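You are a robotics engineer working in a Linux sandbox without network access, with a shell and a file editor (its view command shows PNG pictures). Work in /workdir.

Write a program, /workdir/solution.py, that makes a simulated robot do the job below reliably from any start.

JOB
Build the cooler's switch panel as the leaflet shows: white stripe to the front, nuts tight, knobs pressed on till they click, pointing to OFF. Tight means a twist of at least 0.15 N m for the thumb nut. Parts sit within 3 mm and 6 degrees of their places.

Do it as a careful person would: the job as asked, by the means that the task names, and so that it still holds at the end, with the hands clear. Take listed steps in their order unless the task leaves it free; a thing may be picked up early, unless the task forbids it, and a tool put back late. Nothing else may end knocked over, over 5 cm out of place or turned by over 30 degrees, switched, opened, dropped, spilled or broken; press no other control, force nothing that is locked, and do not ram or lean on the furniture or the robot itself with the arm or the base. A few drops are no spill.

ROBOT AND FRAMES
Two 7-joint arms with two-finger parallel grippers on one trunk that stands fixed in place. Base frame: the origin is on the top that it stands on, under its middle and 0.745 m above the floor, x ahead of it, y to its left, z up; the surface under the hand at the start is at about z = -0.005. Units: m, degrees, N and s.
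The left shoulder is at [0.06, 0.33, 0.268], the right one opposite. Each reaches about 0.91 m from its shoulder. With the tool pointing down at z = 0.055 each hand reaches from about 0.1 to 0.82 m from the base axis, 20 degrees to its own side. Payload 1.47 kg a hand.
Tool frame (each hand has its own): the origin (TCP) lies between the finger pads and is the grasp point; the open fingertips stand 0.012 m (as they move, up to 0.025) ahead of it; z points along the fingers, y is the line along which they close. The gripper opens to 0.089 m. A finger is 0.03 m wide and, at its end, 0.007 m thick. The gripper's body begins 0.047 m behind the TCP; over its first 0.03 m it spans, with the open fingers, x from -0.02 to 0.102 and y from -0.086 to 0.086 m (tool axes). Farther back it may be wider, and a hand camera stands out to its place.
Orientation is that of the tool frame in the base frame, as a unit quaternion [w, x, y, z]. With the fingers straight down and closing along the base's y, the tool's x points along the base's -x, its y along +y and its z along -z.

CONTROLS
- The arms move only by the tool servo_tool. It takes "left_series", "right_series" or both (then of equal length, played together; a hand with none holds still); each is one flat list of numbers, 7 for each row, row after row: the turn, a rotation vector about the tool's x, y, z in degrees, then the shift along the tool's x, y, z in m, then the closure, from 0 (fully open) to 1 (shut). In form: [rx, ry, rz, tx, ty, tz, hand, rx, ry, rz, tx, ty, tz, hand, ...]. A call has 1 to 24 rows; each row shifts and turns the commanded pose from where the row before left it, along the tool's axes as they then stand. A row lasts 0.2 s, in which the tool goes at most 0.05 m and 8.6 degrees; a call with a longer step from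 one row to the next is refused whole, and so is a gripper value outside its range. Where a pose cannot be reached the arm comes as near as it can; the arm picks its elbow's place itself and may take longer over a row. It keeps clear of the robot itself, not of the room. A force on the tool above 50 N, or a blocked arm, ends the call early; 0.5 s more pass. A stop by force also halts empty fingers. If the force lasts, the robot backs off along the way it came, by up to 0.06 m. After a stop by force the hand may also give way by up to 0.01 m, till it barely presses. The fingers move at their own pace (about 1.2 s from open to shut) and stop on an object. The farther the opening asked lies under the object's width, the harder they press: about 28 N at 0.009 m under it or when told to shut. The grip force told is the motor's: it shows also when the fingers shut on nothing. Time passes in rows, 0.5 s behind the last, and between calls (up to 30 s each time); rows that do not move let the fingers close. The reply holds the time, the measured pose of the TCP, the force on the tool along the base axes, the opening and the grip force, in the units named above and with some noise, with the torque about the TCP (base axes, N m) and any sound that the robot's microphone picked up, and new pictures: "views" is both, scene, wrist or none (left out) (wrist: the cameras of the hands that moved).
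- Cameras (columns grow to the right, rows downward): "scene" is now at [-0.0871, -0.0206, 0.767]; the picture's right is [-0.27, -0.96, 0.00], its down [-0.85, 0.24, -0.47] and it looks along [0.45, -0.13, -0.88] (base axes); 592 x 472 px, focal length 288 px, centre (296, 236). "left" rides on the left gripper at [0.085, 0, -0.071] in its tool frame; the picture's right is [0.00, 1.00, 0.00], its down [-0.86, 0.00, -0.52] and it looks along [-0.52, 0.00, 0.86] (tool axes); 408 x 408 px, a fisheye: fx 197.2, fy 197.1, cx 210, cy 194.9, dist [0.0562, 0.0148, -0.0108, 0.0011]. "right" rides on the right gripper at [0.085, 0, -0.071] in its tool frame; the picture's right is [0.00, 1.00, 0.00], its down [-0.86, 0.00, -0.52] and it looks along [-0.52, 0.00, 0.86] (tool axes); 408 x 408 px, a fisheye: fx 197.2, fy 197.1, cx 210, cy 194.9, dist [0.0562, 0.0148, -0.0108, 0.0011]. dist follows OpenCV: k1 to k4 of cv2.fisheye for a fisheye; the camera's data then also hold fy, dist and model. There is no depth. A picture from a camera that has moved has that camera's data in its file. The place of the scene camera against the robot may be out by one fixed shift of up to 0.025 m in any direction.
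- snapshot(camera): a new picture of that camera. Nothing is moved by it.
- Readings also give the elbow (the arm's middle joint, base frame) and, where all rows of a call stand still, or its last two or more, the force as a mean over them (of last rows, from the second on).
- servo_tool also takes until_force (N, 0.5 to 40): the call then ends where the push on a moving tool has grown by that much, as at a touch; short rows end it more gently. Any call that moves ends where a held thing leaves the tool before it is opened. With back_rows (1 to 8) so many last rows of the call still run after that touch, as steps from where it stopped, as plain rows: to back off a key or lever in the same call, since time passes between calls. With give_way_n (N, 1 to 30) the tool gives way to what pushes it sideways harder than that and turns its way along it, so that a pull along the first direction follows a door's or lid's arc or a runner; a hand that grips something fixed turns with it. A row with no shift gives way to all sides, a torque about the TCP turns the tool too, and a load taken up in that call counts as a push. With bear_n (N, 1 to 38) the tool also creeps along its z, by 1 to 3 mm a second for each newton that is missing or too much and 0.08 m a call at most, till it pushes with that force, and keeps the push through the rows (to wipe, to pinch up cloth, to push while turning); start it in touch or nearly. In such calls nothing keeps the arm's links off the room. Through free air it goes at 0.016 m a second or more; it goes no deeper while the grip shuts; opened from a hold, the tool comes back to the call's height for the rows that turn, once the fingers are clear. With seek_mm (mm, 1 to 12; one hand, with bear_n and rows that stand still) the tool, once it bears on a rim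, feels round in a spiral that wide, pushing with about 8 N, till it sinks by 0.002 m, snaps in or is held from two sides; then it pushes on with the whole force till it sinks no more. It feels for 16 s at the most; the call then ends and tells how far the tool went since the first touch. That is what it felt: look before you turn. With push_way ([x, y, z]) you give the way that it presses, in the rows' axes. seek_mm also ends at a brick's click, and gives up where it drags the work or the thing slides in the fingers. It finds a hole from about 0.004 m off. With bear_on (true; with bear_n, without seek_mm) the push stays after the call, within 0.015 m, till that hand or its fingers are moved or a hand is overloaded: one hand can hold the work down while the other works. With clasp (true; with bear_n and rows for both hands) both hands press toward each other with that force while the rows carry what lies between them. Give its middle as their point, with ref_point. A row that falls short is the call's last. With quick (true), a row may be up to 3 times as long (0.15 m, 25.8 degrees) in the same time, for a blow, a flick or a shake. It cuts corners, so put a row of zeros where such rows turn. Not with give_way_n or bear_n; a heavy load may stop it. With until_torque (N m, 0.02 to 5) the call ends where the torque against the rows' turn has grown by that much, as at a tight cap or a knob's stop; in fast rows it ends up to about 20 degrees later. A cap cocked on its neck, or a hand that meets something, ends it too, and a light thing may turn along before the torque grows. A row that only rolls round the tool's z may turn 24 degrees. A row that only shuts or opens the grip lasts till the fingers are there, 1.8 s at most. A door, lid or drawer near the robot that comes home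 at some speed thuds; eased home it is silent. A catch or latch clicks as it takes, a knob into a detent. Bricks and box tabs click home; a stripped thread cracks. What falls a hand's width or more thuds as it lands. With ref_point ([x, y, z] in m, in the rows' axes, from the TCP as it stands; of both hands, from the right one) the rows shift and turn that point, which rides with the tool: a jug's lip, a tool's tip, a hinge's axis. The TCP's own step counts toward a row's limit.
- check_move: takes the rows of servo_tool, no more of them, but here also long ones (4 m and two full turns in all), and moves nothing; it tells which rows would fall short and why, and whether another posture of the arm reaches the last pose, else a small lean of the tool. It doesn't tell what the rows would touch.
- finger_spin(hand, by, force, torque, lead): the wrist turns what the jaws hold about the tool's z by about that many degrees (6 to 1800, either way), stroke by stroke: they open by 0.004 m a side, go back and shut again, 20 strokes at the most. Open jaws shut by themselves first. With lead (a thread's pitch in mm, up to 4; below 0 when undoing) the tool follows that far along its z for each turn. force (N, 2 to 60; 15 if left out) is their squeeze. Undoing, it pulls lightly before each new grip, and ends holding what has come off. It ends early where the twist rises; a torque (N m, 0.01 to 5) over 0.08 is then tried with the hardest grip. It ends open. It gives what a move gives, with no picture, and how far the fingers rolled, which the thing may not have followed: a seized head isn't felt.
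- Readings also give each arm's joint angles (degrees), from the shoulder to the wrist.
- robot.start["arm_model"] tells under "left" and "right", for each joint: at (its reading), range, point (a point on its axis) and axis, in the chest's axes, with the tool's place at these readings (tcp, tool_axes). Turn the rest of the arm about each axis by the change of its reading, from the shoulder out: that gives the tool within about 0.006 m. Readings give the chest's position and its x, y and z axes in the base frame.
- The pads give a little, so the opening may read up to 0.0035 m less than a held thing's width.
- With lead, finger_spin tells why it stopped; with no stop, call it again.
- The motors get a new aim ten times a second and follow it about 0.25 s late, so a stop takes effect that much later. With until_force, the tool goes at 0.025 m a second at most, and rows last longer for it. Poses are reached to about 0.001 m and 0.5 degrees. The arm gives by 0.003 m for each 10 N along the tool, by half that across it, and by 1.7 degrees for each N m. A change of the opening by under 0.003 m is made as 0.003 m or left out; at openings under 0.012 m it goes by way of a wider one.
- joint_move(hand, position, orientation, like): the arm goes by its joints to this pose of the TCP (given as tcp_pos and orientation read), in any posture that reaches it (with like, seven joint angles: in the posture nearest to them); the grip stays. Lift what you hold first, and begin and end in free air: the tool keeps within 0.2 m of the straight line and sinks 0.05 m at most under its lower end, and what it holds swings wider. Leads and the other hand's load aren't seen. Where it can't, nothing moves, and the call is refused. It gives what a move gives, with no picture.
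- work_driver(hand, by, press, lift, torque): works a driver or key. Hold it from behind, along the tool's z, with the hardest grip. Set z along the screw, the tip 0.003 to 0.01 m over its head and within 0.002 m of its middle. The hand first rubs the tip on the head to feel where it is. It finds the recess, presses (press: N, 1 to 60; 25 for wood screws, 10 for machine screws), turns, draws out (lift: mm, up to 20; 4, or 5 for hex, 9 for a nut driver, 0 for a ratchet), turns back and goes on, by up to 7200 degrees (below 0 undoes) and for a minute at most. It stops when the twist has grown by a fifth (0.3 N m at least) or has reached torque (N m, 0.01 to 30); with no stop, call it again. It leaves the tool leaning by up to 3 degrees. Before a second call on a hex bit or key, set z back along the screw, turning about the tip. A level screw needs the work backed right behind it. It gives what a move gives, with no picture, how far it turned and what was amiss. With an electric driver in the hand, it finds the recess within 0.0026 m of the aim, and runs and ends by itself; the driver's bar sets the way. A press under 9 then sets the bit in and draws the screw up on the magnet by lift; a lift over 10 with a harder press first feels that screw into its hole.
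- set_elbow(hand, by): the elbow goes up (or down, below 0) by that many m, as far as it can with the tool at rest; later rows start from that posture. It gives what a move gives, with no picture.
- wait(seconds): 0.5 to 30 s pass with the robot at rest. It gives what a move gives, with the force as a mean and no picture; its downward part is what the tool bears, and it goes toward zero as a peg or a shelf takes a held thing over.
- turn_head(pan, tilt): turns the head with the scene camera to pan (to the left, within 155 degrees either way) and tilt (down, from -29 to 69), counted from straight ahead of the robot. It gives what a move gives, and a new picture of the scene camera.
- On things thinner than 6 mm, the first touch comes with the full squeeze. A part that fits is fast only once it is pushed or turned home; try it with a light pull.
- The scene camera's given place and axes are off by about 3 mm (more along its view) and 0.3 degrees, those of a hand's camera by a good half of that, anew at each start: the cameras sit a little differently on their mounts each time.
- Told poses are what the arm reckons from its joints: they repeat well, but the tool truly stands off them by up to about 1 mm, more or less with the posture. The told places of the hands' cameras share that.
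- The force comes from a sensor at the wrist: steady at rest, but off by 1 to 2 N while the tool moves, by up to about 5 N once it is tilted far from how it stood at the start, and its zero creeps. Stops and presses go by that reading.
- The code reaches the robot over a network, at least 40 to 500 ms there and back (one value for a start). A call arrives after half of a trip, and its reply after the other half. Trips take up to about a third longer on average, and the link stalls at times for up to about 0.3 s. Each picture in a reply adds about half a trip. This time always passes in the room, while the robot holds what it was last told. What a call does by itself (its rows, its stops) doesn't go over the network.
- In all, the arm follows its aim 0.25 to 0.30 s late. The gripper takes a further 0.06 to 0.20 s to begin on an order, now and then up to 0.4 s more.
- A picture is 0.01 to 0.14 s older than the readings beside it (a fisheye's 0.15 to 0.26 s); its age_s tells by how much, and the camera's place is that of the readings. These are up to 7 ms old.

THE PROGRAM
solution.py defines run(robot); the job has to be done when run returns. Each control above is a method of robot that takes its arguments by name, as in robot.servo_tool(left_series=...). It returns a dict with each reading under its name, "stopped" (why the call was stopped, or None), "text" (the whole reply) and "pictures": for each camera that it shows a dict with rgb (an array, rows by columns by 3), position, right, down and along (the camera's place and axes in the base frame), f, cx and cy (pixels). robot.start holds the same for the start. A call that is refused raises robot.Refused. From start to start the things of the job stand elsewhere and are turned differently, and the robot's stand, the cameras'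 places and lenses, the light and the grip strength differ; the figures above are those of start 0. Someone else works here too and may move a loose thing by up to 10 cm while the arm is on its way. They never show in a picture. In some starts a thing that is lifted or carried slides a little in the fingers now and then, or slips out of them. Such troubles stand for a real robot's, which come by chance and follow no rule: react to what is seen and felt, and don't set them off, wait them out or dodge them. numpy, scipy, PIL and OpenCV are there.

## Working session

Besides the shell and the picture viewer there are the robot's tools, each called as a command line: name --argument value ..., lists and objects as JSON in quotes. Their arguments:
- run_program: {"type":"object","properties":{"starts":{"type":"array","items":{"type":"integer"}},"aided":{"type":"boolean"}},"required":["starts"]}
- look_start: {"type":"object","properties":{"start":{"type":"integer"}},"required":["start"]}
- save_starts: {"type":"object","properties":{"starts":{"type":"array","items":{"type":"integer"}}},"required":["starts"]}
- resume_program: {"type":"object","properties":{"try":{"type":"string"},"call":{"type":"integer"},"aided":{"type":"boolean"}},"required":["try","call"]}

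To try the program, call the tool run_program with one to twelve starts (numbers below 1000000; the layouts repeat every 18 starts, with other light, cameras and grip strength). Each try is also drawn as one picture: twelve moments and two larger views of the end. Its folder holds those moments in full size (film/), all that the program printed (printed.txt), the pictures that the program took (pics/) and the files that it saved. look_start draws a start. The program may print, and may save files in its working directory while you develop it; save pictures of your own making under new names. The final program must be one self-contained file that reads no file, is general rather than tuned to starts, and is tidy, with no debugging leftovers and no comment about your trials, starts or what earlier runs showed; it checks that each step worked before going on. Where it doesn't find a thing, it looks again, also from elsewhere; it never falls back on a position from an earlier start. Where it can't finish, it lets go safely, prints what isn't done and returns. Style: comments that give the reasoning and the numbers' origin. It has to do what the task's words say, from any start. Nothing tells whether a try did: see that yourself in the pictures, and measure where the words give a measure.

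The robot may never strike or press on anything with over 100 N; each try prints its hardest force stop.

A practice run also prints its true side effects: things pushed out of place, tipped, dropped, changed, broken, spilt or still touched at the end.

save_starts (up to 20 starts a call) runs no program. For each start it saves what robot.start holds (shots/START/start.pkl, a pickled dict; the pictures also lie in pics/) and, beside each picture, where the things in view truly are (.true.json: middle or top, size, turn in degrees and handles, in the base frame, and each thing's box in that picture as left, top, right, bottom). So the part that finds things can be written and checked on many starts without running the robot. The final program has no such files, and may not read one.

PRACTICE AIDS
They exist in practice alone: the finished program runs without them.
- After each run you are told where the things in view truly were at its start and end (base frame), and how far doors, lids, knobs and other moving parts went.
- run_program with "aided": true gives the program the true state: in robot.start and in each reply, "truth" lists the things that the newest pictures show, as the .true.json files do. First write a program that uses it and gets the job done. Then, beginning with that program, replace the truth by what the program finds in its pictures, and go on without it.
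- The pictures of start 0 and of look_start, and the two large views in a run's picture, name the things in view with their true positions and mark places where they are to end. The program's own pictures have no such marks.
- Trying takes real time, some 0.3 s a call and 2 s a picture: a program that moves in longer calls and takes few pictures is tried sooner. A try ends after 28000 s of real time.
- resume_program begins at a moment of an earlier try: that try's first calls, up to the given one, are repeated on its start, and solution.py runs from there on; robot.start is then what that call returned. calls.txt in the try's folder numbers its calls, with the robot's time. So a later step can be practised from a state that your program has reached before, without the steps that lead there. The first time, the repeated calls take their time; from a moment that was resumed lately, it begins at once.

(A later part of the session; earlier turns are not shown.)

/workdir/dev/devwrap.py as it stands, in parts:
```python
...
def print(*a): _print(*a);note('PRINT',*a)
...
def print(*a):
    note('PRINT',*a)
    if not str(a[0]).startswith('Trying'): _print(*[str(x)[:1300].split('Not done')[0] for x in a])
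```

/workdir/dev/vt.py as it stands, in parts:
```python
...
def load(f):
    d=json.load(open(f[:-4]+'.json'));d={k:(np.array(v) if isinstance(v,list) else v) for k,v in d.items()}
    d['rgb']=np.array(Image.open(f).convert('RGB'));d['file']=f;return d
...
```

run_program --starts '[1007,143,150,155,156,157,158,159,160,161,162,163]' --aided true

```text
start 1007: the program ran to its end; ended at 1348 s after 779 calls; force stops 0; side effects: none; picture: runs/033_start1007/film.png
truly, at the start (base frame, m): blue switch middle [0.287, -0.109, 0.015], turned -55.0 degrees; black switch middle [0.186, -0.006, 0.015], turned 69.0 degrees; yellow switch middle [0.177, -0.137, 0.015], turned 148.0 degrees; capacitor middle [0.394, -0.249, 0.006], turned -48.0 degrees; pilot lamp middle [0.367, -0.196, 0.011], turned 180.0 degrees; fuse holder middle [0.235, -0.083, 0.011], turned -51.0 degrees; face plate middle [0.295, -0.347, 0.008], turned -93.0 degrees; thumb nut middle [0.38, -0.513, 0.002], turned -38.0 degrees; thumb nut middle [0.382, -0.593, 0.002], turned 111.0 degrees; pointer knob middle [0.141, -0.541, 0.004], turned -29.0 degrees; pointer knob middle [0.164, -0.635, 0.004], turned -111.0 degrees; pointer knob middle [0.317, -0.639, 0.004], turned 123.0 degrees; panel leaflet middle [0.534, -0.312, 0.128], turned -94.0 degrees; panel chassis middle [0.214, -0.332, 0.026], turned -95.0 degrees
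truly, at the end (base frame, m): pilot lamp middle [0.218, -0.297, 0.022], turned 143.0 degrees; fuse holder middle [0.211, -0.368, 0.022], turned -86.0 degrees; face plate middle [0.214, -0.333, 0.019], turned -95.0 degrees; thumb nut middle [0.226, -0.196, 0.039], turned 39.0 degrees; thumb nut middle [0.203, -0.469, 0.039], turned -179.0 degrees; pointer knob middle [0.209, -0.404, 0.045], turned -94.0 degrees; pointer knob middle [0.214, -0.332, 0.045], turned -93.0 degrees; pointer knob middle [0.221, -0.261, 0.045], turned -95.0 degrees
The panel is built.

start 143: the program ran to its end; ended at 1782 s after 892 calls; force stops 0; side effects: none; picture: runs/033_start143/film.png
truly, at the start (base frame, m): blue switch middle [0.287, -0.109, 0.016], turned -55.0 degrees; black switch middle [0.186, -0.006, 0.016], turned 69.0 degrees; yellow switch middle [0.177, -0.137, 0.016], turned 148.0 degrees; capacitor middle [0.394, -0.249, 0.007], turned -48.0 degrees; pilot lamp middle [0.367, -0.196, 0.012], turned 180.0 degrees; fuse holder middle [0.235, -0.083, 0.012], turned -51.0 degrees; face plate middle [0.295, -0.347, 0.009], turned -93.0 degrees; thumb nut middle [0.38, -0.513, 0.003], turned -38.0 degrees; thumb nut middle [0.382, -0.593, 0.003], turned 111.0 degrees; pointer knob middle [0.141, -0.541, 0.005], turned -29.0 degrees; pointer knob middle [0.164, -0.635, 0.005], turned -111.0 degrees; pointer knob middle [0.317, -0.639, 0.005], turned 123.0 degrees; panel leaflet middle [0.534, -0.312, 0.129], turned -94.0 degrees
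truly, at the end (base frame, m): pilot lamp middle [0.218, -0.297, 0.023], turned 143.0 degrees; fuse holder middle [0.212, -0.369, 0.023], turned -84.0 degrees; face plate middle [0.215, -0.333, 0.02], turned -94.0 degrees; thumb nut middle [0.226, -0.196, 0.04], turned 65.0 degrees; thumb nut middle [0.204, -0.47, 0.04], turned 155.0 degrees; pointer knob middle [0.209, -0.404, 0.045], turned -94.0 degrees; pointer knob middle [0.215, -0.332, 0.045], turned -93.0 degrees; pointer knob middle [0.22, -0.261, 0.045], turned -95.0 degrees
The panel is built.

start 150: the program ran to its end; ended at 1298 s after 700 calls; force stops 0; side effects: none; picture: runs/033_start150/film.png
truly, at the start (base frame, m): blue switch middle [0.178, 0.245, 0.011], turned -86.0 degrees; black switch middle [0.308, 0.315, 0.011], turned -76.0 degrees; yellow switch middle [0.091, 0.214, 0.011], turned -99.0 degrees; capacitor middle [0.276, 0.099, 0.002], turned 68.0 degrees; pilot lamp middle [0.128, 0.149, 0.007], turned 120.0 degrees; fuse holder middle [0.164, 0.348, 0.007], turned -9.0 degrees; face plate middle [0.367, -0.167, 0.004], turned 88.0 degrees; thumb nut middle [0.285, -0.28, -0.002], turned 43.0 degrees; thumb nut middle [0.295, -0.372, -0.002], turned 7.0 degrees; pointer knob middle [0.086, -0.182, 0.0], turned -55.0 degrees; pointer knob middle [0.229, -0.338, 0.0], turned -147.0 degrees; pointer knob middle [0.209, -0.404, 0.0], turned -107.0 degrees; panel leaflet middle [0.529, -0.062, 0.124], turned -94.0 degrees; panel chassis middle [0.196, -0.04, 0.022], turned -94.0 degrees
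truly, at the end (base frame, m): pilot lamp middle [0.2, -0.005, 0.018], turned 119.0 degrees; fuse holder middle [0.194, -0.077, 0.018], turned 77.0 degrees; face plate middle [0.197, -0.041, 0.015], turned -94.0 degrees; thumb nut middle [0.206, 0.096, 0.035], turned 31.0 degrees; thumb nut middle [0.188, -0.178, 0.035], turned 27.0 degrees; pointer knob middle [0.202, 0.031, 0.04], turned -94.0 degrees; pointer knob middle [0.197, -0.041, 0.04], turned -94.0 degrees; pointer knob middle [0.192, -0.112, 0.04], turned -94.0 degrees
The panel is built.

start 155: the program ran to its end; ended at 1081 s after 628 calls; force stops 0; side effects: none; picture: runs/033_start155/film.png
truly, at the start (base frame, m): blue switch middle [0.225, -0.033, 0.018], turned 67.0 degrees; black switch middle [0.245, 0.101, 0.018], turned -34.0 degrees; yellow switch middle [0.275, -0.253, 0.018], turned 10.0 degrees; capacitor middle [0.199, -0.214, 0.009], turned -117.0 degrees; pilot lamp middle [0.078, 0.064, 0.014], turned 119.0 degrees; fuse holder middle [0.153, -0.01, 0.014], turned 91.0 degrees; face plate middle [0.461, -0.178, 0.011], turned -54.0 degrees; thumb nut middle [0.563, -0.345, 0.005], turned 16.0 degrees; thumb nut middle [0.698, -0.399, 0.005], turned 75.0 degrees; pointer knob middle [0.508, -0.41, 0.007], turned 9.0 degrees; pointer knob middle [0.629, -0.432, 0.007], turned -90.0 degrees; pointer knob middle [0.51, -0.565, 0.007], turned -96.0 degrees; panel leaflet middle [0.565, 0.017, 0.131], turned -44.0 degrees; panel chassis middle [0.377, -0.239, 0.029], turned -47.0 degrees
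truly, at the end (base frame, m): blue switch middle [0.332, -0.183, 0.029], turned -47.0 degrees; black switch middle [0.382, -0.236, 0.029], turned -47.0 degrees; yellow switch middle [0.429, -0.288, 0.029], turned -47.0 degrees; pilot lamp middle [0.354, -0.212, 0.025], turned 12.0 degrees; fuse holder middle [0.403, -0.265, 0.025], turned 74.0 degrees; face plate middle [0.378, -0.238, 0.022], turned -47.0 degrees; thumb nut middle [0.285, -0.138, 0.042], turned 47.0 degrees; thumb nut middle [0.471, -0.339, 0.042], turned 79.0 degrees; pointer knob middle [0.426, -0.291, 0.048], turned -47.0 degrees; pointer knob middle [0.379, -0.238, 0.048], turned -47.0 degrees; pointer knob middle [0.329, -0.186, 0.048], turned -47.0 degrees
The panel is built.

start 156: the program ran to its end; ended at 1723 s after 496 calls; force stops 0; side effects: panel nut on the floor; picture: runs/033_start156/film.png
truly, at the start (base frame, m): blue switch middle [0.669, 0.385, 0.018], turned -156.0 degrees; black switch middle [0.727, 0.412, 0.018], turned -118.0 degrees; yellow switch middle [0.603, 0.275, 0.018], turned -137.0 degrees; capacitor middle [0.594, 0.365, 0.009], turned -22.0 degrees; pilot lamp middle [0.571, 0.45, 0.014], turned 90.0 degrees; fuse holder middle [0.52, 0.383, 0.014], turned -39.0 degrees; face plate middle [0.439, 0.123, 0.011], turned -133.0 degrees; thumb nut middle [0.282, -0.016, 0.005], turned -35.0 degrees; thumb nut middle [0.173, -0.069, 0.005], turned -42.0 degrees; pointer knob middle [0.166, 0.123, 0.007], turned -94.0 degrees; pointer knob middle [0.14, 0.033, 0.007], turned 141.0 degrees; pointer knob middle [0.086, -0.031, 0.007], turned -140.0 degrees; panel leaflet middle [0.592, 0.013, 0.131], turned -135.0 degrees;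 panel chassis middle [0.353, 0.244, 0.029], turned -137.0 degrees
truly, at the end (base frame, m): blue switch middle [0.406, 0.29, 0.029], turned -137.0 degrees; black switch middle [0.354, 0.241, 0.029], turned -137.0 degrees; yellow switch middle [0.301, 0.191, 0.029], turned -137.0 degrees; pilot lamp middle [0.378, 0.268, 0.025], turned 101.0 degrees; fuse holder middle [0.325, 0.218, 0.025], turned -26.0 degrees; face plate middle [0.352, 0.243, 0.022], turned -137.0 degrees; thumb nut middle [0.452, 0.337, 0.042], turned 48.0 degrees; pointer knob middle [0.166, 0.123, 0.007], turned -94.0 degrees; pointer knob middle [0.14, 0.033, 0.007], turned 141.0 degrees; pointer knob middle [0.086, -0.031, 0.007], turned -140.0 degrees
Stopped, because forty goes did not do it.

start 157: the program ran to its end; ended at 1137 s after 656 calls; force stops 0; side effects: none; picture: runs/033_start157/film.png
truly, at the start (base frame, m): blue switch middle [0.159, -0.003, 0.018], turned -164.0 degrees; black switch middle [0.309, 0.164, 0.018], turned 145.0 degrees; yellow switch middle [0.14, -0.185, 0.018], turned -96.0 degrees; capacitor middle [0.291, -0.128, 0.009], turned -91.0 degrees; pilot lamp middle [0.381, -0.363, 0.014], turned 102.0 degrees; fuse holder middle [0.401, -0.065, 0.014], turned 96.0 degrees; face plate middle [0.325, -0.341, 0.011], turned -90.0 degrees; thumb nut middle [0.376, -0.558, 0.005], turned 10.0 degrees; thumb nut middle [0.36, -0.667, 0.005], turned 19.0 degrees; pointer knob middle [0.167, -0.479, 0.007], turned -38.0 degrees; pointer knob middle [0.272, -0.583, 0.007], turned -161.0 degrees; pointer knob middle [0.228, -0.703, 0.007], turned -42.0 degrees; panel leaflet middle [0.545, -0.374, 0.131], turned -88.0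 degrees; panel chassis middle [0.247, -0.315, 0.029], turned -91.0 degrees
truly, at the end (base frame, m): yellow switch middle [0.251, -0.387, 0.029], turned -91.0 degrees; pilot lamp middle [0.248, -0.279, 0.025], turned 101.0 degrees; fuse holder middle [0.247, -0.351, 0.025], turned 65.0 degrees; face plate middle [0.248, -0.315, 0.022], turned -91.0 degrees; thumb nut middle [0.25, -0.178, 0.042], turned 118.0 degrees; thumb nut middle [0.246, -0.452, 0.042], turned 42.0 degrees; pointer knob middle [0.247, -0.387, 0.047], turned -91.0 degrees; pointer knob middle [0.249, -0.242, 0.047], turned -91.0 degrees; pointer knob middle [0.248, -0.314, 0.047], turned -90.0 degrees
The panel is built.

start 158: the program ran to its end; ended at 1218 s after 675 calls; force stops 0; side effects: none; picture: runs/033_start158/film.png
truly, at the start (base frame, m): blue switch middle [0.168, 0.188, 0.011], turned -89.0 degrees; black switch middle [0.379, 0.458, 0.011], turned 159.0 degrees; yellow switch middle [0.327, 0.217, 0.011], turned -86.0 degrees; capacitor middle [0.221, 0.281, 0.001], turned 109.0 degrees; pilot lamp middle [0.24, 0.033, 0.006], turned 81.0 degrees; fuse holder middle [0.334, 0.309, 0.007], turned -167.0 degrees; face plate middle [0.39, 0.05, 0.003], turned -90.0 degrees; thumb nut middle [0.428, -0.144, -0.002], turned -22.0 degrees; thumb nut middle [0.429, -0.26, -0.002], turned -15.0 degrees; pointer knob middle [0.359, -0.177, 0.0], turned -118.0 degrees; pointer knob middle [0.297, -0.294, 0.0], turned -160.0 degrees; pointer knob middle [0.367, -0.409, 0.0], turned -57.0 degrees; panel leaflet middle [0.63, -0.014, 0.123], turned -95.0 degrees; panel chassis middle [0.295, 0.014, 0.021], turned -94.0 degrees
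truly, at the end (base frame, m): yellow switch middle [0.293, -0.057, 0.022], turned -94.0 degrees; pilot lamp middle [0.297, 0.051, 0.017], turned 166.0 degrees; fuse holder middle [0.292, -0.021, 0.018], turned -83.0 degrees; face plate middle [0.294, 0.015, 0.015], turned -94.0 degrees; thumb nut middle [0.305, 0.151, 0.034], turned -6.0 degrees; thumb nut middle [0.284, -0.122, 0.034], turned -60.0 degrees; pointer knob middle [0.3, 0.087, 0.04], turned -94.0 degrees; pointer knob middle [0.294, 0.015, 0.04], turned -94.0 degrees; pointer knob middle [0.289, -0.057, 0.04], turned -95.0 degrees
The panel is built.

start 159: the program ran to its end; ended at 1348 s after 760 calls; force stops 0; side effects: none; picture: runs/033_start159/film.png
truly, at the start (base frame, m): blue switch middle [0.187, -0.034, 0.016], turned -104.0 degrees; black switch middle [0.023, -0.115, 0.016], turned 176.0 degrees; yellow switch middle [0.137, -0.118, 0.016], turned -82.0 degrees; capacitor middle [0.253, -0.098, 0.006], turned -27.0 degrees; pilot lamp middle [0.066, -0.031, 0.011], turned -77.0 degrees; fuse holder middle [0.133, -0.278, 0.012], turned 52.0 degrees; face plate middle [0.462, -0.237, 0.009], turned 136.0 degrees; thumb nut middle [0.542, -0.409, 0.003], turned 29.0 degrees; thumb nut middle [0.619, -0.397, 0.003], turned 17.0 degrees; pointer knob middle [0.385, -0.5, 0.005], turned -13.0 degrees; pointer knob middle [0.55, -0.476, 0.005], turned -92.0 degrees; pointer knob middle [0.611, -0.515, 0.005], turned -44.0 degrees; panel leaflet middle [0.606, -0.133, 0.128], turned -50.0 degrees; panel chassis middle [0.327, -0.272, 0.026], turned -51.0 degrees
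truly, at the end (base frame, m): black switch middle [0.331, -0.27, 0.027], turned -51.0 degrees; pilot lamp middle [0.305, -0.244, 0.022], turned -128.0 degrees; fuse holder middle [0.351, -0.3, 0.023], turned -59.0 degrees; face plate middle [0.328, -0.272, 0.02], turned -51.0 degrees; thumb nut middle [0.242, -0.166, 0.04], turned 59.0 degrees; thumb nut middle [0.415, -0.378, 0.04], turned 16.0 degrees; pointer knob middle [0.282, -0.216, 0.045], turned -51.0 degrees; pointer knob middle [0.374, -0.328, 0.045], turned -51.0 degrees; pointer knob middle [0.328, -0.272, 0.045], turned -51.0 degrees
The panel is built.

start 160: the program ran to its end; ended at 1032 s after 634 calls; force stops 0; side effects: none; picture: runs/033_start160/film.png
truly, at the start (base frame, m): blue switch middle [0.434, 0.509, 0.017], turned -145.0 degrees; black switch middle [0.723, 0.473, 0.017], turned -144.0 degrees; yellow switch middle [0.58, 0.341, 0.017], turned -151.0 degrees; capacitor middle [0.602, 0.264, 0.007], turned -152.0 degrees; pilot lamp middle [0.357, 0.407, 0.012], turned 60.0 degrees; fuse holder middle [0.457, 0.651, 0.013], turned -94.0 degrees; face plate middle [0.439, 0.135, 0.009], turned 43.0 degrees; thumb nut middle [0.236, 0.049, 0.004], turned -31.0 degrees; thumb nut middle [0.232, -0.077, 0.004], turned -8.0 degrees; pointer knob middle [0.114, 0.154, 0.006], turned -75.0 degrees; pointer knob middle [0.152, 0.015, 0.006], turned -148.0 degrees; pointer knob middle [0.103, -0.057, 0.006], turned -93.0 degrees; panel leaflet middle [0.606, 0.037, 0.129], turned -132.0 degrees; panel chassis middle [0.359, 0.262, 0.027], turned -132.0 degrees
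truly, at the end (base frame, m): pilot lamp middle [0.384, 0.289, 0.023], turned 78.0 degrees; fuse holder middle [0.336, 0.236, 0.024], turned -106.0 degrees; face plate middle [0.36, 0.262, 0.021], turned -133.0 degrees; thumb nut middle [0.267, 0.161, 0.04], turned -83.0 degrees; thumb nut middle [0.452, 0.363, 0.04], turned 57.0 degrees; pointer knob middle [0.36, 0.262, 0.046], turned -131.0 degrees; pointer knob middle [0.409, 0.315, 0.046], turned -132.0 degrees; pointer knob middle [0.311, 0.209, 0.046], turned -133.0 degrees
The panel is built.

start 161: the program ran to its end; ended at 1044 s after 629 calls; force stops 0; side effects: none; picture: runs/033_start161/film.png
truly, at the start (base frame, m): blue switch middle [0.364, 0.236, 0.014], turned -55.0 degrees; black switch middle [0.264, 0.339, 0.014], turned 69.0 degrees; yellow switch middle [0.254, 0.208, 0.014], turned 148.0 degrees; capacitor middle [0.471, 0.096, 0.004], turned -48.0 degrees; pilot lamp middle [0.445, 0.149, 0.009], turned 180.0 degrees; fuse holder middle [0.313, 0.262, 0.01], turned -51.0 degrees; face plate middle [0.372, -0.002, 0.007], turned -93.0 degrees; thumb nut middle [0.457, -0.168, 0.001], turned -38.0 degrees; thumb nut middle [0.459, -0.248, 0.001], turned 111.0 degrees; pointer knob middle [0.218, -0.196, 0.003], turned -29.0 degrees; pointer knob middle [0.241, -0.29, 0.003], turned -111.0 degrees; pointer knob middle [0.395, -0.294, 0.003], turned 123.0 degrees; panel leaflet middle [0.611, 0.033, 0.126], turned -94.0 degrees; panel chassis middle [0.292, 0.013, 0.024], turned -95.0 degrees
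truly, at the end (base frame, m): yellow switch middle [0.291, -0.06, 0.025], turned -95.0 degrees; pilot lamp middle [0.295, 0.049, 0.02], turned -154.0 degrees; fuse holder middle [0.29, -0.023, 0.021], turned -24.0 degrees; face plate middle [0.293, 0.012, 0.018], turned -94.0 degrees; thumb nut middle [0.303, 0.149, 0.038], turned 33.0 degrees; thumb nut middle [0.282, -0.124, 0.038], turned 94.0 degrees; pointer knob middle [0.298, 0.084, 0.043], turned -94.0 degrees; pointer knob middle [0.292, 0.013, 0.043], turned -94.0 degrees; pointer knob middle [0.287, -0.06, 0.043], turned -94.0 degrees
The panel is built.

start 162: the program ran to its end; ended at 1207 s after 646 calls; force stops 0; side effects: none; picture: runs/033_start162/film.png
truly, at the start (base frame, m): blue switch middle [0.057, -0.129, 0.011], turned -38.0 degrees; black switch middle [0.157, 0.031, 0.011], turned 91.0 degrees; yellow switch middle [0.215, -0.022, 0.011], turned 100.0 degrees; capacitor middle [0.263, 0.204, 0.001], turned 14.0 degrees; pilot lamp middle [0.139, -0.088, 0.006], turned 14.0 degrees; fuse holder middle [0.125, -0.023, 0.007], turned -141.0 degrees; face plate middle [0.41, -0.101, 0.004], turned -47.0 degrees; thumb nut middle [0.523, -0.268, -0.002], turned 109.0 degrees; thumb nut middle [0.549, -0.355, -0.002], turned 61.0 degrees; pointer knob middle [0.439, -0.428, 0.0], turned -90.0 degrees; pointer knob middle [0.505, -0.527, 0.0], turned -93.0 degrees; pointer knob middle [0.686, -0.517, 0.0], turned -7.0 degrees; panel leaflet middle [0.546, 0.038, 0.123], turned -44.0 degrees; panel chassis middle [0.351, -0.242, 0.021], turned -43.0 degrees
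truly, at the end (base frame, m): blue switch middle [0.301, -0.192, 0.022], turned -43.0 degrees; black switch middle [0.354, -0.241, 0.022], turned -43.0 degrees; yellow switch middle [0.407, -0.29, 0.022], turned -43.0 degrees; pilot lamp middle [0.325, -0.219, 0.017], turned 31.0 degrees; fuse holder middle [0.378, -0.268, 0.018], turned -32.0 degrees; face plate middle [0.351, -0.243, 0.015], turned -43.0 degrees; thumb nut middle [0.25, -0.151, 0.035], turned 143.0 degrees; thumb nut middle [0.452, -0.336, 0.035], turned 38.0 degrees; pointer knob middle [0.298, -0.195, 0.04], turned -43.0 degrees; pointer knob middle [0.351, -0.244, 0.04], turned -43.0 degrees; pointer knob middle [0.404, -0.293, 0.04], turned -43.0 degrees
The panel is built.

start 163: the program ran to its end; ended at 1113 s after 692 calls; force stops 0; side effects: none; picture: runs/033_start163/film.png
truly, at the start (base frame, m): blue switch middle [0.124, 0.648, 0.017], turned -55.0 degrees; black switch middle [0.229, 0.69, 0.017], turned 91.0 degrees; yellow switch middle [0.069, 0.541, 0.017], turned 40.0 degrees; capacitor middle [0.084, 0.443, 0.007], turned 104.0 degrees; pilot lamp middle [0.268, 0.626, 0.012], turned 152.0 degrees; fuse holder middle [0.231, 0.738, 0.013], turned 112.0 degrees; face plate middle [0.324, 0.423, 0.009], turned -89.0 degrees; thumb nut middle [0.318, 0.111, 0.004], turned 14.0 degrees; thumb nut middle [0.34, 0.027, 0.004], turned 21.0 degrees; pointer knob middle [0.338, 0.2, 0.006], turned -64.0 degrees; pointer knob middle [0.241, 0.114, 0.006], turned -104.0 degrees; pointer knob middle [0.18, -0.024, 0.006], turned -67.0 degrees; panel leaflet middle [0.495, 0.221, 0.129], turned -88.0 degrees; panel chassis middle [0.224, 0.33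, 0.027], turned -86.0 degrees
truly, at the end (base frame, m): blue switch middle [0.224, 0.403, 0.028], turned -86.0 degrees; black switch middle [0.229, 0.331, 0.028], turned -86.0 degrees; yellow switch middle [0.233, 0.259, 0.028], turned -86.0 degrees; pilot lamp middle [0.223, 0.367, 0.023], turned 96.0 degrees; fuse holder middle [0.227, 0.295, 0.024], turned 57.0 degrees; face plate middle [0.225, 0.331, 0.021], turned -86.0 degrees; thumb nut middle [0.216, 0.468, 0.04], turned 39.0 degrees; thumb nut middle [0.234, 0.194, 0.04], turned 10.0 degrees; pointer knob middle [0.225, 0.331, 0.046], turned -86.0 degrees; pointer knob middle [0.221, 0.403, 0.046], turned -87.0 degrees; pointer knob middle [0.229, 0.259, 0.046], turned -86.0 degrees
The panel is built.
```

```bash
cd /workdir; for d in runs/033_*; do echo "== $d"; grep PRINT $d/notes.txt | cut -d']' -f2- | cut -c8-130 | sort | uniq -c; done; n=$(grep -n "slipped out" runs/033_start156/notes.txt | tail -1 | cut -d: -f1); sed -n "$((n-8)),$((n+60))p" runs/033_start156/notes.txt | grep -v "sweep" | cut -c1-200 | head -50
```

```text
== runs/033_start1007
      1 The panel is built.
      1 Trying again: the capacitor slipped out of the fingers.
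      3 Trying again: the left hand would not get down with the face plate.
      1 Trying again: the thumb nut slipped out of the fingers.
== runs/033_start143
      1 The panel is built.
      1 Trying again: the hand does not get down to the face plate.
      1 Trying again: the left hand cannot get down with the face plate.
      3 Trying again: the left hand would not get down with the face plate.
      1 Trying again: the pointer knob slipped out of the fingers.
== runs/033_start150
      1 The panel is built.
      2 Trying again: the right hand does not reach far enough.
== runs/033_start155
      1 The panel is built.
== runs/033_start156
      1 Stopped, because forty goes did not do it.  Not done: thumb nut, pointer knob, pointer knob, pointer knob.
     40 Trying again: the right arm has no clear way.
      1 Trying again: the thumb nut slipped out of the fingers.
== runs/033_start157
      1 The panel is built.
      1 Trying again: the fingers shut to 0 mm, which is not the width of the thumb nut.
== runs/033_start158
      1 The panel is built.
      1 Trying again: the fingers shut to 0 mm, which is not the width of the fuse holder.
== runs/033_start159
      1 The panel is built.
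      1 Trying again: the yellow switch slipped out of the fingers.
== runs/033_start160
      1 The panel is built.
== runs/033_start161
      1 The panel is built.
== runs/033_start162
      1 The panel is built.
== runs/033_start163
      1 The panel is built.
      1 Trying again: the fingers shut to 0 mm, which is not the width of the thumb nut.
[448/617#239] settled [-0.1657  0.2251  0.5285] 0.1825 0.08393
[453/623#240] touch 3 [ 0.3526  0.2663 -0.8285] [ 0.8 -0.1  0.4] T[-0.5 -0.4 1.4 y-0.3 l0]
[462/630#246] sits face plate 0.6902 True T[-0.1 -0.1 1.5 y-0.4 l0]
[462/631#246] PLAN thumb nut left 74.89 True <[ 0.   0.  29.2] y-60.0 l180.0> [ 48.  -2.   9. 138.   0.  43.  -3.] [  5.  -6.  -6. 142.  -1.  44.  13.]
[467/634#248] move right [ 0.2251 -0.2328  0.3222] [ 30. -58.   0. 144.   0.  94.  21.] off 1.2
[470/636#249] move left [ 0.2823 -0.0158  0.1179] [ 48.  -2.   9. 138.   0.  43.  -3.] off 4.138
[476/640#253] measure thumb nut 2 0.4048 0 <[282.1 -16.6  -2.7] y0.0 l0.0> 1.028 0 T[-0.1 0.6 0.7 y-35.0 l0]
[484/645#258] grip thumb nut 0.0221 [ 0.1003 -0.1945 -0.1738] [0.4 0.4 0.1]
[488/650#260] PRINT Trying again: the thumb nut slipped out of the fingers.
[492/653#262] move right [ 0.3658 -0.1584  0.2951] [ 29. -25.   0. 130.   0.  75.  20.] off 1.4
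[495/655#263] move left [0.4029 0.3092 0.1928] [  3. -41.  -0. 167.  -0.  29. -76.] off 0.08639
[500/658#265] move left [0.4611 0.15   0.1671] [ 24. -14.  -0. 152.  -0.  16.  58.] off 2.3
[503/661#267] move left [0.4005 0.0992 0.2296] [ 34. -22.  -0. 143.  -0.  44.  97.] off 0.2316
[507/663#269] move left [0.3059 0.1385 0.2481] [ 38. -55.  -0. 164.  -0.  46.  31.] off 0.6
[508/678#270] cand thumb nut 0.1441 False <[351.6 204.9  23.1] y7.0 l180.0> T[-178.6 -273.9 -25.1 y-49.0 l0]
[508/684#270] cand thumb nut 0.1617 False <[345.7 202.3  19.5] y18.5 l180.0> T[-172.7 -271.3 -21.5 y-60.5 l0]
[508/688#270] cand thumb nut 0.1619 False <[353.4 221.    6.9] y-2.1 l47.0> T[-180.2 -284.8 -8.9 y-39.9 l0]
[531/701#271] move left [0.2909 0.2074 0.2724] [ 28. -44.  -0. 146.  -0.  78. -16.] off 0.523
[535/704#273] move left [0.4572 0.3153 0.2265] [  2. -14.  -0. 131.  -0.  62. -83.] off 0.4754
[540/708#275] move left [0.4275 0.3084 0.1689] [  3. -15.  -0. 143.  -0.  52.  52.] off 0.3661
[544/711#277] move left [0.4516 0.205  0.2144] [ 18. -10.  -0. 130.  -0.  60. 151.] off 1.5
[551/715#279] move left [0.3553 0.1186 0.1717] [ 36. -27.  -0. 157.  -0.  35. -77.] off 0.6
[556/719#281] move left [0.3587 0.3353 0.2031] [ -1. -57.  -0. 172.  -0.  40.  80.] off 1.7
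[561/722#283] move left [0.5706 0.3041 0.1574] [  3.  12.   0. 114.  -0.  54. -22.] off 0.6035
[562/725#284] cand thumb nut 0.1661 False <[101.  -35.   12.2] y-0.3 l180.0> T[72.0 -34.0 -14.2 y-41.7 l0]
[562/727#284] cand thumb nut 0.1107 True <[160.7  33.4  -2.1] y0.0 l0.0> T[12.3 -102.4 0.1 y-42.0 l0]
[562/732#284] cand thumb nut 0.1412 False <[115.  350.6  -2.1] y0.0 l0.0> T[58.0 -419.6 0.1 y-42.0 l0]
[562/750#284] cand thumb nut 0.2425 False <[293.3 157.8  14.5] y-3.5 l180.0> T[-120.3 -226.8 -16.5 y-38.5 l0]
[562/756#284] cand thumb nut 0.3288 False <[289.5 149.9  18. ] y-12.2 l150.6> T[-116.5 -222.4 -20.0 y-29.8 l0]
[562/764#284] cand thumb nut 0.5161 False <[279.4 149.9   1.3] y-12.5 l15.7> T[-107.4 -217.2 -3.3 y-29.5 l0]
[596/782#285] move left [0.3959 0.3992 0.2584] [-12. -26.  -0. 137.  -0.  69. 132.] off 2.656
[602/785#287] move left [0.5658 0.4    0.2202] [ -8.  -2.  -0. 125.  -0.  42.  -7.] off 2.776
[604/787#289] move left [0.4795 0.3929 0.1298] [ -9.  -1.  -0. 135.  -0.  45. -14.] off 3.2
[607/789#290] move left [0.2197 0.0106 0.2798] [ 63. -36.  -0. 145.  -0.  56.  -1.] off 1.441
[610/791#292] move left [0.198  0.1648 0.2322] [ 50. -56.  -0. 158.  -0.  78. -12.] off 1.012
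[613/793#294] move left [0.3492 0.2459 0.2519] [ 16. -35.  -0. 144.  -0.  71. -56.] off 0.2167
[618/796#296] move left [0.4388 0.494  0.2271] [-23. -27.  -0. 152.  -0.  30.  44.] off 0.8
[622/799#298] move left [0.2807 0.4287 0.5805] [-24. -22.   0.  75.   0. 127.  44.] off 0.3
[625/802#299] move right [ 0.2824 -0.0846  0.255 ] [ 48. -28.   0. 139.   0.  69. -96.] off 0.4674
[629/804#301] move left [0.2556 0.1879 0.5805] [ 36. -22.   0.  75.   0. 127.  44.] off 2.2
[632/806#302] move right [0.1956 0.1641 0.2162] [ 75.  -5.   0. 135.   0.  26. -34.] off 4.652
[635/808#304] move right [ 0.3455 -0.2261  0.2148] [  20.  -47.    0.  161.    0.   50. -108.] off 0.3297
[640/811#306] move right [0.2748 0.023  0.2683] [ 59. -12.   0. 123.   0.  69. -75.] off 1.78
[644/814#308] move right [ 0.3122 -0.1153  0.255 ] [ 40. -28.   0. 139.   0.  69. -75.] off 0.2
[647/816#310] move right [ 0.3274 -0.1032  0.2951] [ 40. -25.   0. 130.   0.  75. -75.] off 0.2
[650/818#311] move left [0.5252 0.3771 0.2694] [ -6. -13.  -0. 128.  -0.  50.  68.] off 0.5
```

```bash
cd /workdir; cat > dev/t93.py <<'EOF'
import pickle,sys,numpy as np
L,K=pickle.load(open(f'/workdir/runs/{sys.argv[1]}/log.pkl','rb'))
for i in range(int(sys.argv[2]),int(sys.argv[3])):
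    n,k,r=L[i];print(i,n,{a:(b if not isinstance(b,list) or len(b)<8 else len(b)) for a,b in k.items()});print('   ',r.get('time'),r.get('stopped'),r.get('heard'),r.get('left_tcp_pos'),r.get('right_tcp_pos'),r.get('left_finger_gap'),r.get('right_finger_gap'),r['text'][:160].replace('\n',' '))
    print('   ',[(t['centre'],t.get('tilt')) for t in r.get('truth') or [] if t['name']==sys.argv[4]])
EOF
python dev/t93.py 033_start156 257 268 "thumb nut"; python dev/t93.py 031_start146 502 512 "pointer knob"; grep -v "sweep\|cand" runs/033_start156/notes.txt | grep -n -m1 -B14 -A12 "no clear way" | cut -c1-220
```

```text
257 servo_tool {'left_series': [0.0, 0.0, 0.0, 0.0, 0.0, 0.0, 1.0]}
    484.4 None None [0.2823, -0.0166, 0.0266] [0.225, -0.2324, 0.3223] 0.0221 0.0665 time: 484.4 left_tcp_pos: [0.2823, -0.0166, 0.0266] left_orientation: [0.004, 0.866, -0.5, 0.0] left_wrist_force: [0.4, 0.4, 0.1] left_mean force: [0.41, 0.33, 
    [([0.282, -0.016, 0.005], 0), ([0.173, -0.069, 0.005], 0)]
258 servo_tool {'left_series': 35}
    486.3 None None [0.2815, -0.0164, 0.1178] [0.225, -0.2324, 0.3222] 0.0221 0.0665 time: 486.3 left_tcp_pos: [0.2815, -0.0164, 0.1178] left_orientation: [0.004, 0.866, -0.5, 0.0] left_wrist_force: [0.4, 0.3, -0.5] left_torque: [-0.03, 0.08, 0.
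    [([0.281, -0.016, 0.097], 0), ([0.173, -0.069, 0.005], 0)]
259 joint_move {'hand': 'left', 'position': [0.45167248200438603, 0.3372041400644802, 0.12363777859962904], 'orientation': [1.022789372598284e-16, 0.9931605421736228, 0.11675674485611366, 1.5204510349846257e-16], 'like': [4.811518060663957, -5.70912841226027, -5.8602729119977255, 142.02674953749556, -0.8430449705724925, 43.655835504906946, 13.0]}
    488.2 stopped (left hand): the held thing left the tool; the commanded pose is now the measured one None [0.4428, 0.2226, 0.1224] [0.2251, -0.2322, 0.3222] 0.0 0.0665 time: 488.2 left_tcp_pos: [0.4428, 0.2226, 0.1224] left_orientation: [0.004, 0.998, -0.068, -0.003] left_wrist_force: [0.0, -2.4, -0.2] left_torque: [0.2, 0.07,
    [([0.674, 0.343, 0.009], 90), ([0.173, -0.069, 0.005], 0)]
260 servo_tool {'left_series': [0.0, 0.0, 0.0, 0.0, 0.0, 0.0, 0.9101123595505618]}
    489.7 None thud [0.4428, 0.2193, 0.1224] [0.2251, -0.2322, 0.3221] 0.0079 0.0665 time: 489.7 left_tcp_pos: [0.4428, 0.2193, 0.1224] left_orientation: [0.002, 0.997, -0.072, -0.002] left_wrist_force: [0.5, 0.2, -0.3] left_mean force: [0.4, 0.
    [([1.084, 0.714, -0.478], 104), ([0.173, -0.069, 0.005], 0)]
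261 joint_move {'hand': 'right', 'position': [0.36578418326601725, -0.158401919384919, 0.2951493689329146], 'orientation': [1.345911223031773e-17, 0.9969854226039088, 0.077589091471066, -4.0394117758892267e-17], 'like': [29.3, -25.0, 0.0, 130.0, 0.0, 75.0, 20.4]}
    492.0 None thud, thud [0.4429, 0.2196, 0.1224] [0.3657, -0.1583, 0.2952] 0.0079 0.0665 time: 492.0 left_tcp_pos: [0.4429, 0.2196, 0.1224] left_orientation: [0.002, 0.997, -0.072, -0.002] left_wrist_force: [0.5, 0.4, -0.3] left_torque: [-0.05, 0.1,
    [([0.892, 0.62, -0.735], 180), ([0.173, -0.069, 0.005], 0)]
262 joint_move {'hand': 'left', 'position': [0.4028844987668983, 0.30916619553102803, 0.19281596842995194], 'orientation': [-0.127275886312899, 0.753384665741841, -0.6209391588097657, 0.17506271803254142], 'like': [3.4770406710730413, -40.83495109840425, -0.0, 167.01623913172068, -0.0, 28.818711966683537, -75.51360960963191]}
    494.8 None None [0.4028, 0.3094, 0.1932] [0.3659, -0.1582, 0.2953] 0.0079 0.0665 time: 494.8 left_tcp_pos: [0.4028, 0.3094, 0.1932] left_orientation: [-0.128, 0.753, -0.621, 0.175] left_wrist_force: [0.0, 0.1, -0.2] left_torque: [-0.01, 0.0,
    [([0.892, 0.62, -0.735], 180), ([0.173, -0.069, 0.005], 0)]
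263 servo_tool {'left_series': [0.0, 0.0, 0.0, 0.0, 0.0, 0.0, 0.9101123595505618], 'views': 'wrist'}
    495.9 None None [0.403, 0.3091, 0.1933] [0.3659, -0.1583, 0.2954] 0.0079 0.0665 time: 495.9 left_tcp_pos: [0.403, 0.3091, 0.1933] left_orientation: [-0.126, 0.754, -0.621, 0.175] left_wrist_force: [0.0, 0.4, -0.2] left_mean force: [0.01, 0.
    [([0.892, 0.62, -0.735], 180), ([0.173, -0.069, 0.005], 0)]
264 joint_move {'hand': 'left', 'position': [0.46109974784146535, 0.15001993343826625, 0.16713076512462702], 'orientation': [0.1423785578459875, 0.9337990058712027, 0.28490930162470735, 0.16301672536084083], 'like': [24.166559745734418, -13.549943868513395, -2.842170943040401e-14, 152.3101614265678, -0.0, 16.239782441945607, 58.10126622443502]}
    499.8 None None [0.4612, 0.1496, 0.1674] [0.3659, -0.1583, 0.2953] 0.0079 0.0665 time: 499.8 left_tcp_pos: [0.4612, 0.1496, 0.1674] left_orientation: [0.141, 0.934, 0.286, 0.162] left_wrist_force: [0.0, 0.4, -0.2] left_torque: [-0.04, 0.01, 
    [([0.892, 0.62, -0.735], 180), ([0.173, -0.069, 0.005], 0)]
265 servo_tool {'left_series': [0.0, 0.0, 0.0, 0.0, 0.0, 0.0, 0.9101123595505618], 'views': 'wrist'}
    500.9 None None [0.461, 0.1498, 0.1673] [0.3659, -0.1583, 0.2953] 0.0079 0.0665 time: 500.9 left_tcp_pos: [0.461, 0.1498, 0.1673] left_orientation: [0.141, 0.934, 0.285, 0.162] left_wrist_force: [0.1, 0.3, -0.1] left_mean force: [0.13, 0.35
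    [([0.892, 0.62, -0.735], 180), ([0.173, -0.069, 0.005], 0)]
266 joint_move {'hand': 'left', 'position': [0.40054112475852627, 0.09915533745442455, 0.2296277740138795], 'orientation': [0.11889346242525564, 0.8453946085841013, 0.5179487126361723, 0.05386493709269631], 'like': [34.13240394426708, -21.568367114261576, -2.842170943040401e-14, 142.82033082143892, -0.0, 43.74803629282269, 97.12158629999402]}
    503.1 None None [0.4, 0.0993, 0.2302] [0.3659, -0.1583, 0.2953] 0.0079 0.0665 time: 503.1 left_tcp_pos: [0.4, 0.0993, 0.2302] left_orientation: [0.12, 0.845, 0.518, 0.053] left_wrist_force: [0.4, 0.4, -0.2] left_torque: [-0.05, 0.07, -0.0
    [([0.892, 0.62, -0.735], 180), ([0.173, -0.069, 0.005], 0)]
267 servo_tool {'left_series': [0.0, 0.0, 0.0, 0.0, 0.0, 0.0, 0.9101123595505618], 'views': 'wrist'}
    504.2 None None [0.4002, 0.0994, 0.2297] [0.3659, -0.1583, 0.2953] 0.0079 0.0665 time: 504.2 left_tcp_pos: [0.4002, 0.0994, 0.2297] left_orientation: [0.12, 0.846, 0.518, 0.053] left_wrist_force: [0.4, 0.3, -0.1] left_mean force: [0.32, 0.25
    [([0.892, 0.62, -0.735], 180), ([0.173, -0.069, 0.005], 0)]
502 servo_tool {'right_series': 35}
    890.3 None None [0.1842, 0.1216, 0.5804] [0.4535, -0.5463, 0.1199] 0.0664 0.0375 time: 890.3 left_tcp_pos: [0.1842, 0.1216, 0.5804] left_orientation: [0.002, 0.932, -0.362, 0.001] left_wrist_force: [-0.2, 0.3, 0.7] left_torque: [-0.06, -0.03
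    [([0.321, -0.206, 0.049], 0), ([0.454, -0.547, 0.103], 0), ([0.536, -0.586, 0.009], 0)]
503 joint_move {'hand': 'right', 'position': [0.37053952622060815, -0.2584904570723519, 0.1262426846287562], 'orientation': [2.618103708762251e-16, 0.9602536043419697, -0.27912902992747995, -4.217520329703881e-16], 'like': [9.492172359883284, -20.67561281110693, 3.5911556040844346, 155.6865274531624, 1.793341584574165, 44.96594664356138, 44.0]}
    891.9 stopped (right hand): the held thing left the tool; the commanded pose is now the measured one None [0.1841, 0.1215, 0.5805] [0.3991, -0.2901, 0.1298] 0.0664 0.0059 time: 891.9 left_tcp_pos: [0.1841, 0.1215, 0.5805] left_orientation: [0.002, 0.932, -0.362, 0.001] left_wrist_force: [-0.2, 0.2, 0.8] left_torque: [-0.05, -0.04
    [([0.321, -0.206, 0.049], 0), ([0.321, -0.757, 0.002], 107), ([0.536, -0.586, 0.009], 0)]
504 servo_tool {'right_series': [0.0, 0.0, 0.0, 0.0, 0.0, 0.0, 0.8438202247191011]}
    893.2 None thud, thud [0.1841, 0.1215, 0.5805] [0.4, -0.2911, 0.1299] 0.0664 0.014 time: 893.2 left_tcp_pos: [0.1841, 0.1215, 0.5805] left_orientation: [0.002, 0.932, -0.362, 0.001] left_wrist_force: [-0.3, 0.1, 1.0] left_mean force: [-0.29, 0
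    [([0.321, -0.206, 0.049], 0), ([0.476, -1.247, -0.72], 100), ([0.536, -0.586, 0.009], 0)]
505 joint_move {'hand': 'right', 'position': [0.36895757385991623, -0.35697757255223556, 0.14442959079527878], 'orientation': [0.055124964541306505, 0.9317043036311194, 0.33895427971893904, 0.11831451787412069], 'like': [-4.990298616106799, -36.93089134574021, 0.0, 168.74854835943938, 0.0, 33.182342986300796, -44.973099792003694]}
    896.5 None None [0.184, 0.1215, 0.5805] [0.3684, -0.3568, 0.1447] 0.0664 0.014 time: 896.5 left_tcp_pos: [0.184, 0.1215, 0.5805] left_orientation: [0.002, 0.932, -0.362, 0.001] left_wrist_force: [-0.3, 0.4, 0.9] left_torque: [-0.08, -0.05,
    [([0.321, -0.206, 0.049], 0), ([0.864, -2.4, -0.721], 90), ([0.536, -0.586, 0.009], 0)]
506 servo_tool {'right_series': [0.0, 0.0, 0.0, 0.0, 0.0, 0.0, 0.8438202247191011], 'views': 'wrist'}
    897.4 None None [0.1841, 0.1215, 0.5805] [0.3685, -0.3568, 0.1446] 0.0664 0.014 time: 897.4 left_tcp_pos: [0.1841, 0.1215, 0.5805] left_orientation: [0.002, 0.932, -0.362, 0.001] left_wrist_force: [-0.6, 0.5, 0.8] left_mean force: [-0.34, 0
    [([0.321, -0.206, 0.049], 0), ([0.953, -2.671, -0.721], 90), ([0.536, -0.586, 0.009], 0)]
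507 joint_move {'hand': 'right', 'position': [0.4103634854894484, -0.4148394771975153, 0.1529173122357099], 'orientation': [0.1306262313491257, 0.8952498983432869, 0.3894631086953669, 0.17257721218399555], 'like': [-13.611992399122073, -29.4053961833296, 0.0, 167.78275066527112, 0.0, 16.622645518058448, -60.633237525329065]}
    898.8 None None [0.1841, 0.1215, 0.5805] [0.4103, -0.4148, 0.1526] 0.0664 0.014 time: 898.8 left_tcp_pos: [0.1841, 0.1215, 0.5805] left_orientation: [0.001, 0.932, -0.362, 0.002] left_wrist_force: [-0.2, 0.3, 0.9] left_torque: [-0.06, -0.03
    [([0.321, -0.206, 0.049], 0), ([1.07, -3.029, -0.721], 90), ([0.536, -0.586, 0.009], 0)]
508 servo_tool {'right_series': [0.0, 0.0, 0.0, 0.0, 0.0, 0.0, 0.8438202247191011], 'views': 'wrist'}
    899.8 None None [0.1841, 0.1214, 0.5805] [0.4105, -0.4146, 0.1531] 0.0664 0.014 time: 899.8 left_tcp_pos: [0.1841, 0.1214, 0.5805] left_orientation: [0.002, 0.932, -0.362, 0.001] left_wrist_force: [-0.4, 0.3, 0.9] left_mean force: [-0.35, 0
    [([0.321, -0.206, 0.049], 0), ([1.132, -3.22, -0.721], 90), ([0.536, -0.586, 0.009], 0)]
509 joint_move {'hand': 'right', 'position': [0.3616964743261205, -0.2738567930801727, 0.2101046406550085], 'orientation': [0.19711290854488786, 0.23379228237372593, 0.94788979434363, 0.08940138570877822], 'like': [10.541685664978786, -54.6260030028442, 0.0, 170.33802405523716, 0.0, 39.28797894760703, -141.74795129794035]}
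    902.5 None None [0.184, 0.1215, 0.5805] [0.362, -0.2743, 0.2101] 0.0664 0.014 time: 902.5 left_tcp_pos: [0.184, 0.1215, 0.5805] left_orientation: [0.002, 0.932, -0.362, 0.001] left_wrist_force: [-0.2, 0.2, 0.9] left_torque: [-0.05, -0.03,
    [([0.321, -0.206, 0.049], 0), ([1.15, -3.283, -0.721], 90), ([0.536, -0.586, 0.009], 0)]
510 servo_tool {'right_series': [0.0, 0.0, 0.0, 0.0, 0.0, 0.0, 0.8438202247191011], 'views': 'wrist'}
    903.4 None None [0.1841, 0.1215, 0.5805] [0.3615, -0.2739, 0.2097] 0.0664 0.014 time: 903.4 left_tcp_pos: [0.1841, 0.1215, 0.5805] left_orientation: [0.002, 0.932, -0.362, 0.001] left_wrist_force: [-0.2, 0.2, 0.7] left_mean force: [-0.36, 0
    [([0.321, -0.206, 0.049], 0), ([1.15, -3.283, -0.721], 90), ([0.536, -0.586, 0.009], 0)]
511 joint_move {'hand': 'right', 'position': [0.2686917233090095, -0.300038062516832, 0.21160572480826007], 'orientation': [-1.840218333149228e-16, 0.9253440968872343, -0.37912834549259017, 3.04437604992371e-16], 'like': [8.170143145622006, -56.69021254798858, 0.0, 161.78630781262098, 0.0, 74.90390473536758, 52.729544789821176]}
    908.3 None None [0.1841, 0.1215, 0.5805] [0.2689, -0.3006, 0.212] 0.0664 0.014 time: 908.3 left_tcp_pos: [0.1841, 0.1215, 0.5805] left_orientation: [0.002, 0.932, -0.362, 0.001] left_wrist_force: [-0.5, 0.4, 0.8] left_torque: [-0.07, -0.06
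    [([0.321, -0.206, 0.049], 0), ([1.15, -3.283, -0.721], 90), ([0.536, -0.586, 0.009], 0)]
180-[986/1222#437] turn -0.03 [-0.1 -0.4 -0.6] <[451.7 337.8  64.3] y-156.3 l179.6> 0.0211 None
181-[997/1236#441] turn 0.07 [ 2.6  1.3 -0.5] <[451.9 338.   64. ] y-156.3 l180.0> 0.0211 None
182-[1004/1244#445] turn 0.06 [ 0.4 -0.1 -0.2] <[452.  337.4  64.7] y20.3 l179.5> 0.0211 stopped in row 2 (left hand): the torque grew by the amount asked; the commanded pose is now the measured one
183-[1005/1246#446]   tight 0.07077 <[452.  337.4  64.7] y17.8 l179.7> T[-0.0 -1.0 -5.3 y-41.4 l0]
184-[1006/1248#447]   tight 0.1308 <[452.  337.3  64.7] y15.5 l179.7> T[-0.0 -1.0 -5.3 y-43.4 l0]
185-[1007/1250#448]   tight 0.1308 <[452.1 337.3  64.7] y13.1 l179.5> T[-0.0 -1.0 -5.3 y-45.4 l0]
186-[1008/1252#449]   tight 0.2008 <[452.1 337.3  64.7] y10.7 l179.5> T[-0.0 -1.0 -5.3 y-47.4 l0]
187-[1009/1254#450]   tight 0.1608 <[452.2 337.3  64.6] y8.3 l179.7> T[-0.0 -1.0 -5.3 y-48.4 l0]
188-[1010/1257#451]   tight 0.2208 <[452.3 337.3  64.6] y5.5 l179.6> T[-0.0 -1.0 -5.3 y-50.4 l0]
189-[1012/1259#452]   tight 0.1908 <[452.3 337.2  64.6] y3.3 l179.6> T[-0.0 -1.0 -5.3 y-52.4 l0]
190-[1013/1261#453]   tight 0.2508 <[452.4 337.2  64.6] y0.9 l179.7> T[-0.0 -1.0 -5.3 y-53.4 l0]
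191-[1014/1264#454]   tight 0.2808 <[452.4 337.1  64.6] y-1.7 l179.7> T[-0.0 -1.0 -5.3 y-55.4 l0]
192-[1017/1267#456] PLAN thumb nut right 260.9 False <[ 0.  20.9 15.6] y-90.0 l125.0> [-111.  -17.   -6.  154.    6.   77.   10.] [  21.   40.   28.   93.    8.  100. -151.]
193-[1022/1270#458] move left [0.3018 0.3342 0.5805] [ -1. -22.   0.  75.   0. 127.  -4.] off 0.2
194:[1022/1277#458] PRINT Trying again: the right arm has no clear way.
195-[1022/1279#458] PLAN thumb nut right 333.4 False <[ 0.  18.4 23.3] y90.0 l145.0> [ -15.  -35. -104.  133.  -13.   93. -148.] [ 55.  24.   0. 105.   3.  86.   4.]
196-[1027/1286#459] PRINT Trying again: the right arm has no clear way.
197-[1027/1287#459] PLAN thumb nut right 440.9 False <[ 0.  20.9 15.6] y-90.0 l125.0> [-111.  -17.   -6.  154.    6.   77.   10.] [  21.   40.   28.   93.    8.  100. -151.]
198-[1032/1303#460] PRINT Trying again: the right arm has no clear way.
199-[1032/1342#460] PLAN thumb nut right 513.4 False <[ 0.  18.4 23.3] y90.0 l145.0> [ -15.  -35. -104.  133.  -13.   93. -148.] [ 55.  24.   0. 105.   3.  86.   4.]
200-[1053/1355#461] PRINT Trying again: the right arm has no clear way.
201-[1053/1370#461] PLAN thumb nut right 620.9 False <[ 0.  20.9 15.6] y-90.0 l125.0> [-111.  -17.   -6.  154.    6.   77.   10.] [  21.   40.   28.   93.    8.  100. -151.]
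202-[1071/1390#462] PRINT Trying again: the right arm has no clear way.
203-[1071/1427#462] PLAN thumb nut right 693.4 False <[ 0.  18.4 23.3] y90.0 l145.0> [ -15.  -35. -104.  133.  -13.   93. -148.] [ 55.  24.   0. 105.   3.  86.   4.]
204-[1093/1441#463] PRINT Trying again: the right arm has no clear way.
205-[1093/1456#463] PLAN thumb nut right 800.9 False <[ 0.  20.9 15.6] y-90.0 l125.0> [-111.  -17.   -6.  154.    6.   77.   10.] [  21.   40.   28.   93.    8.  100. -151.]
206-[1111/1469#464] PRINT Trying again: the right arm has no clear way.
```

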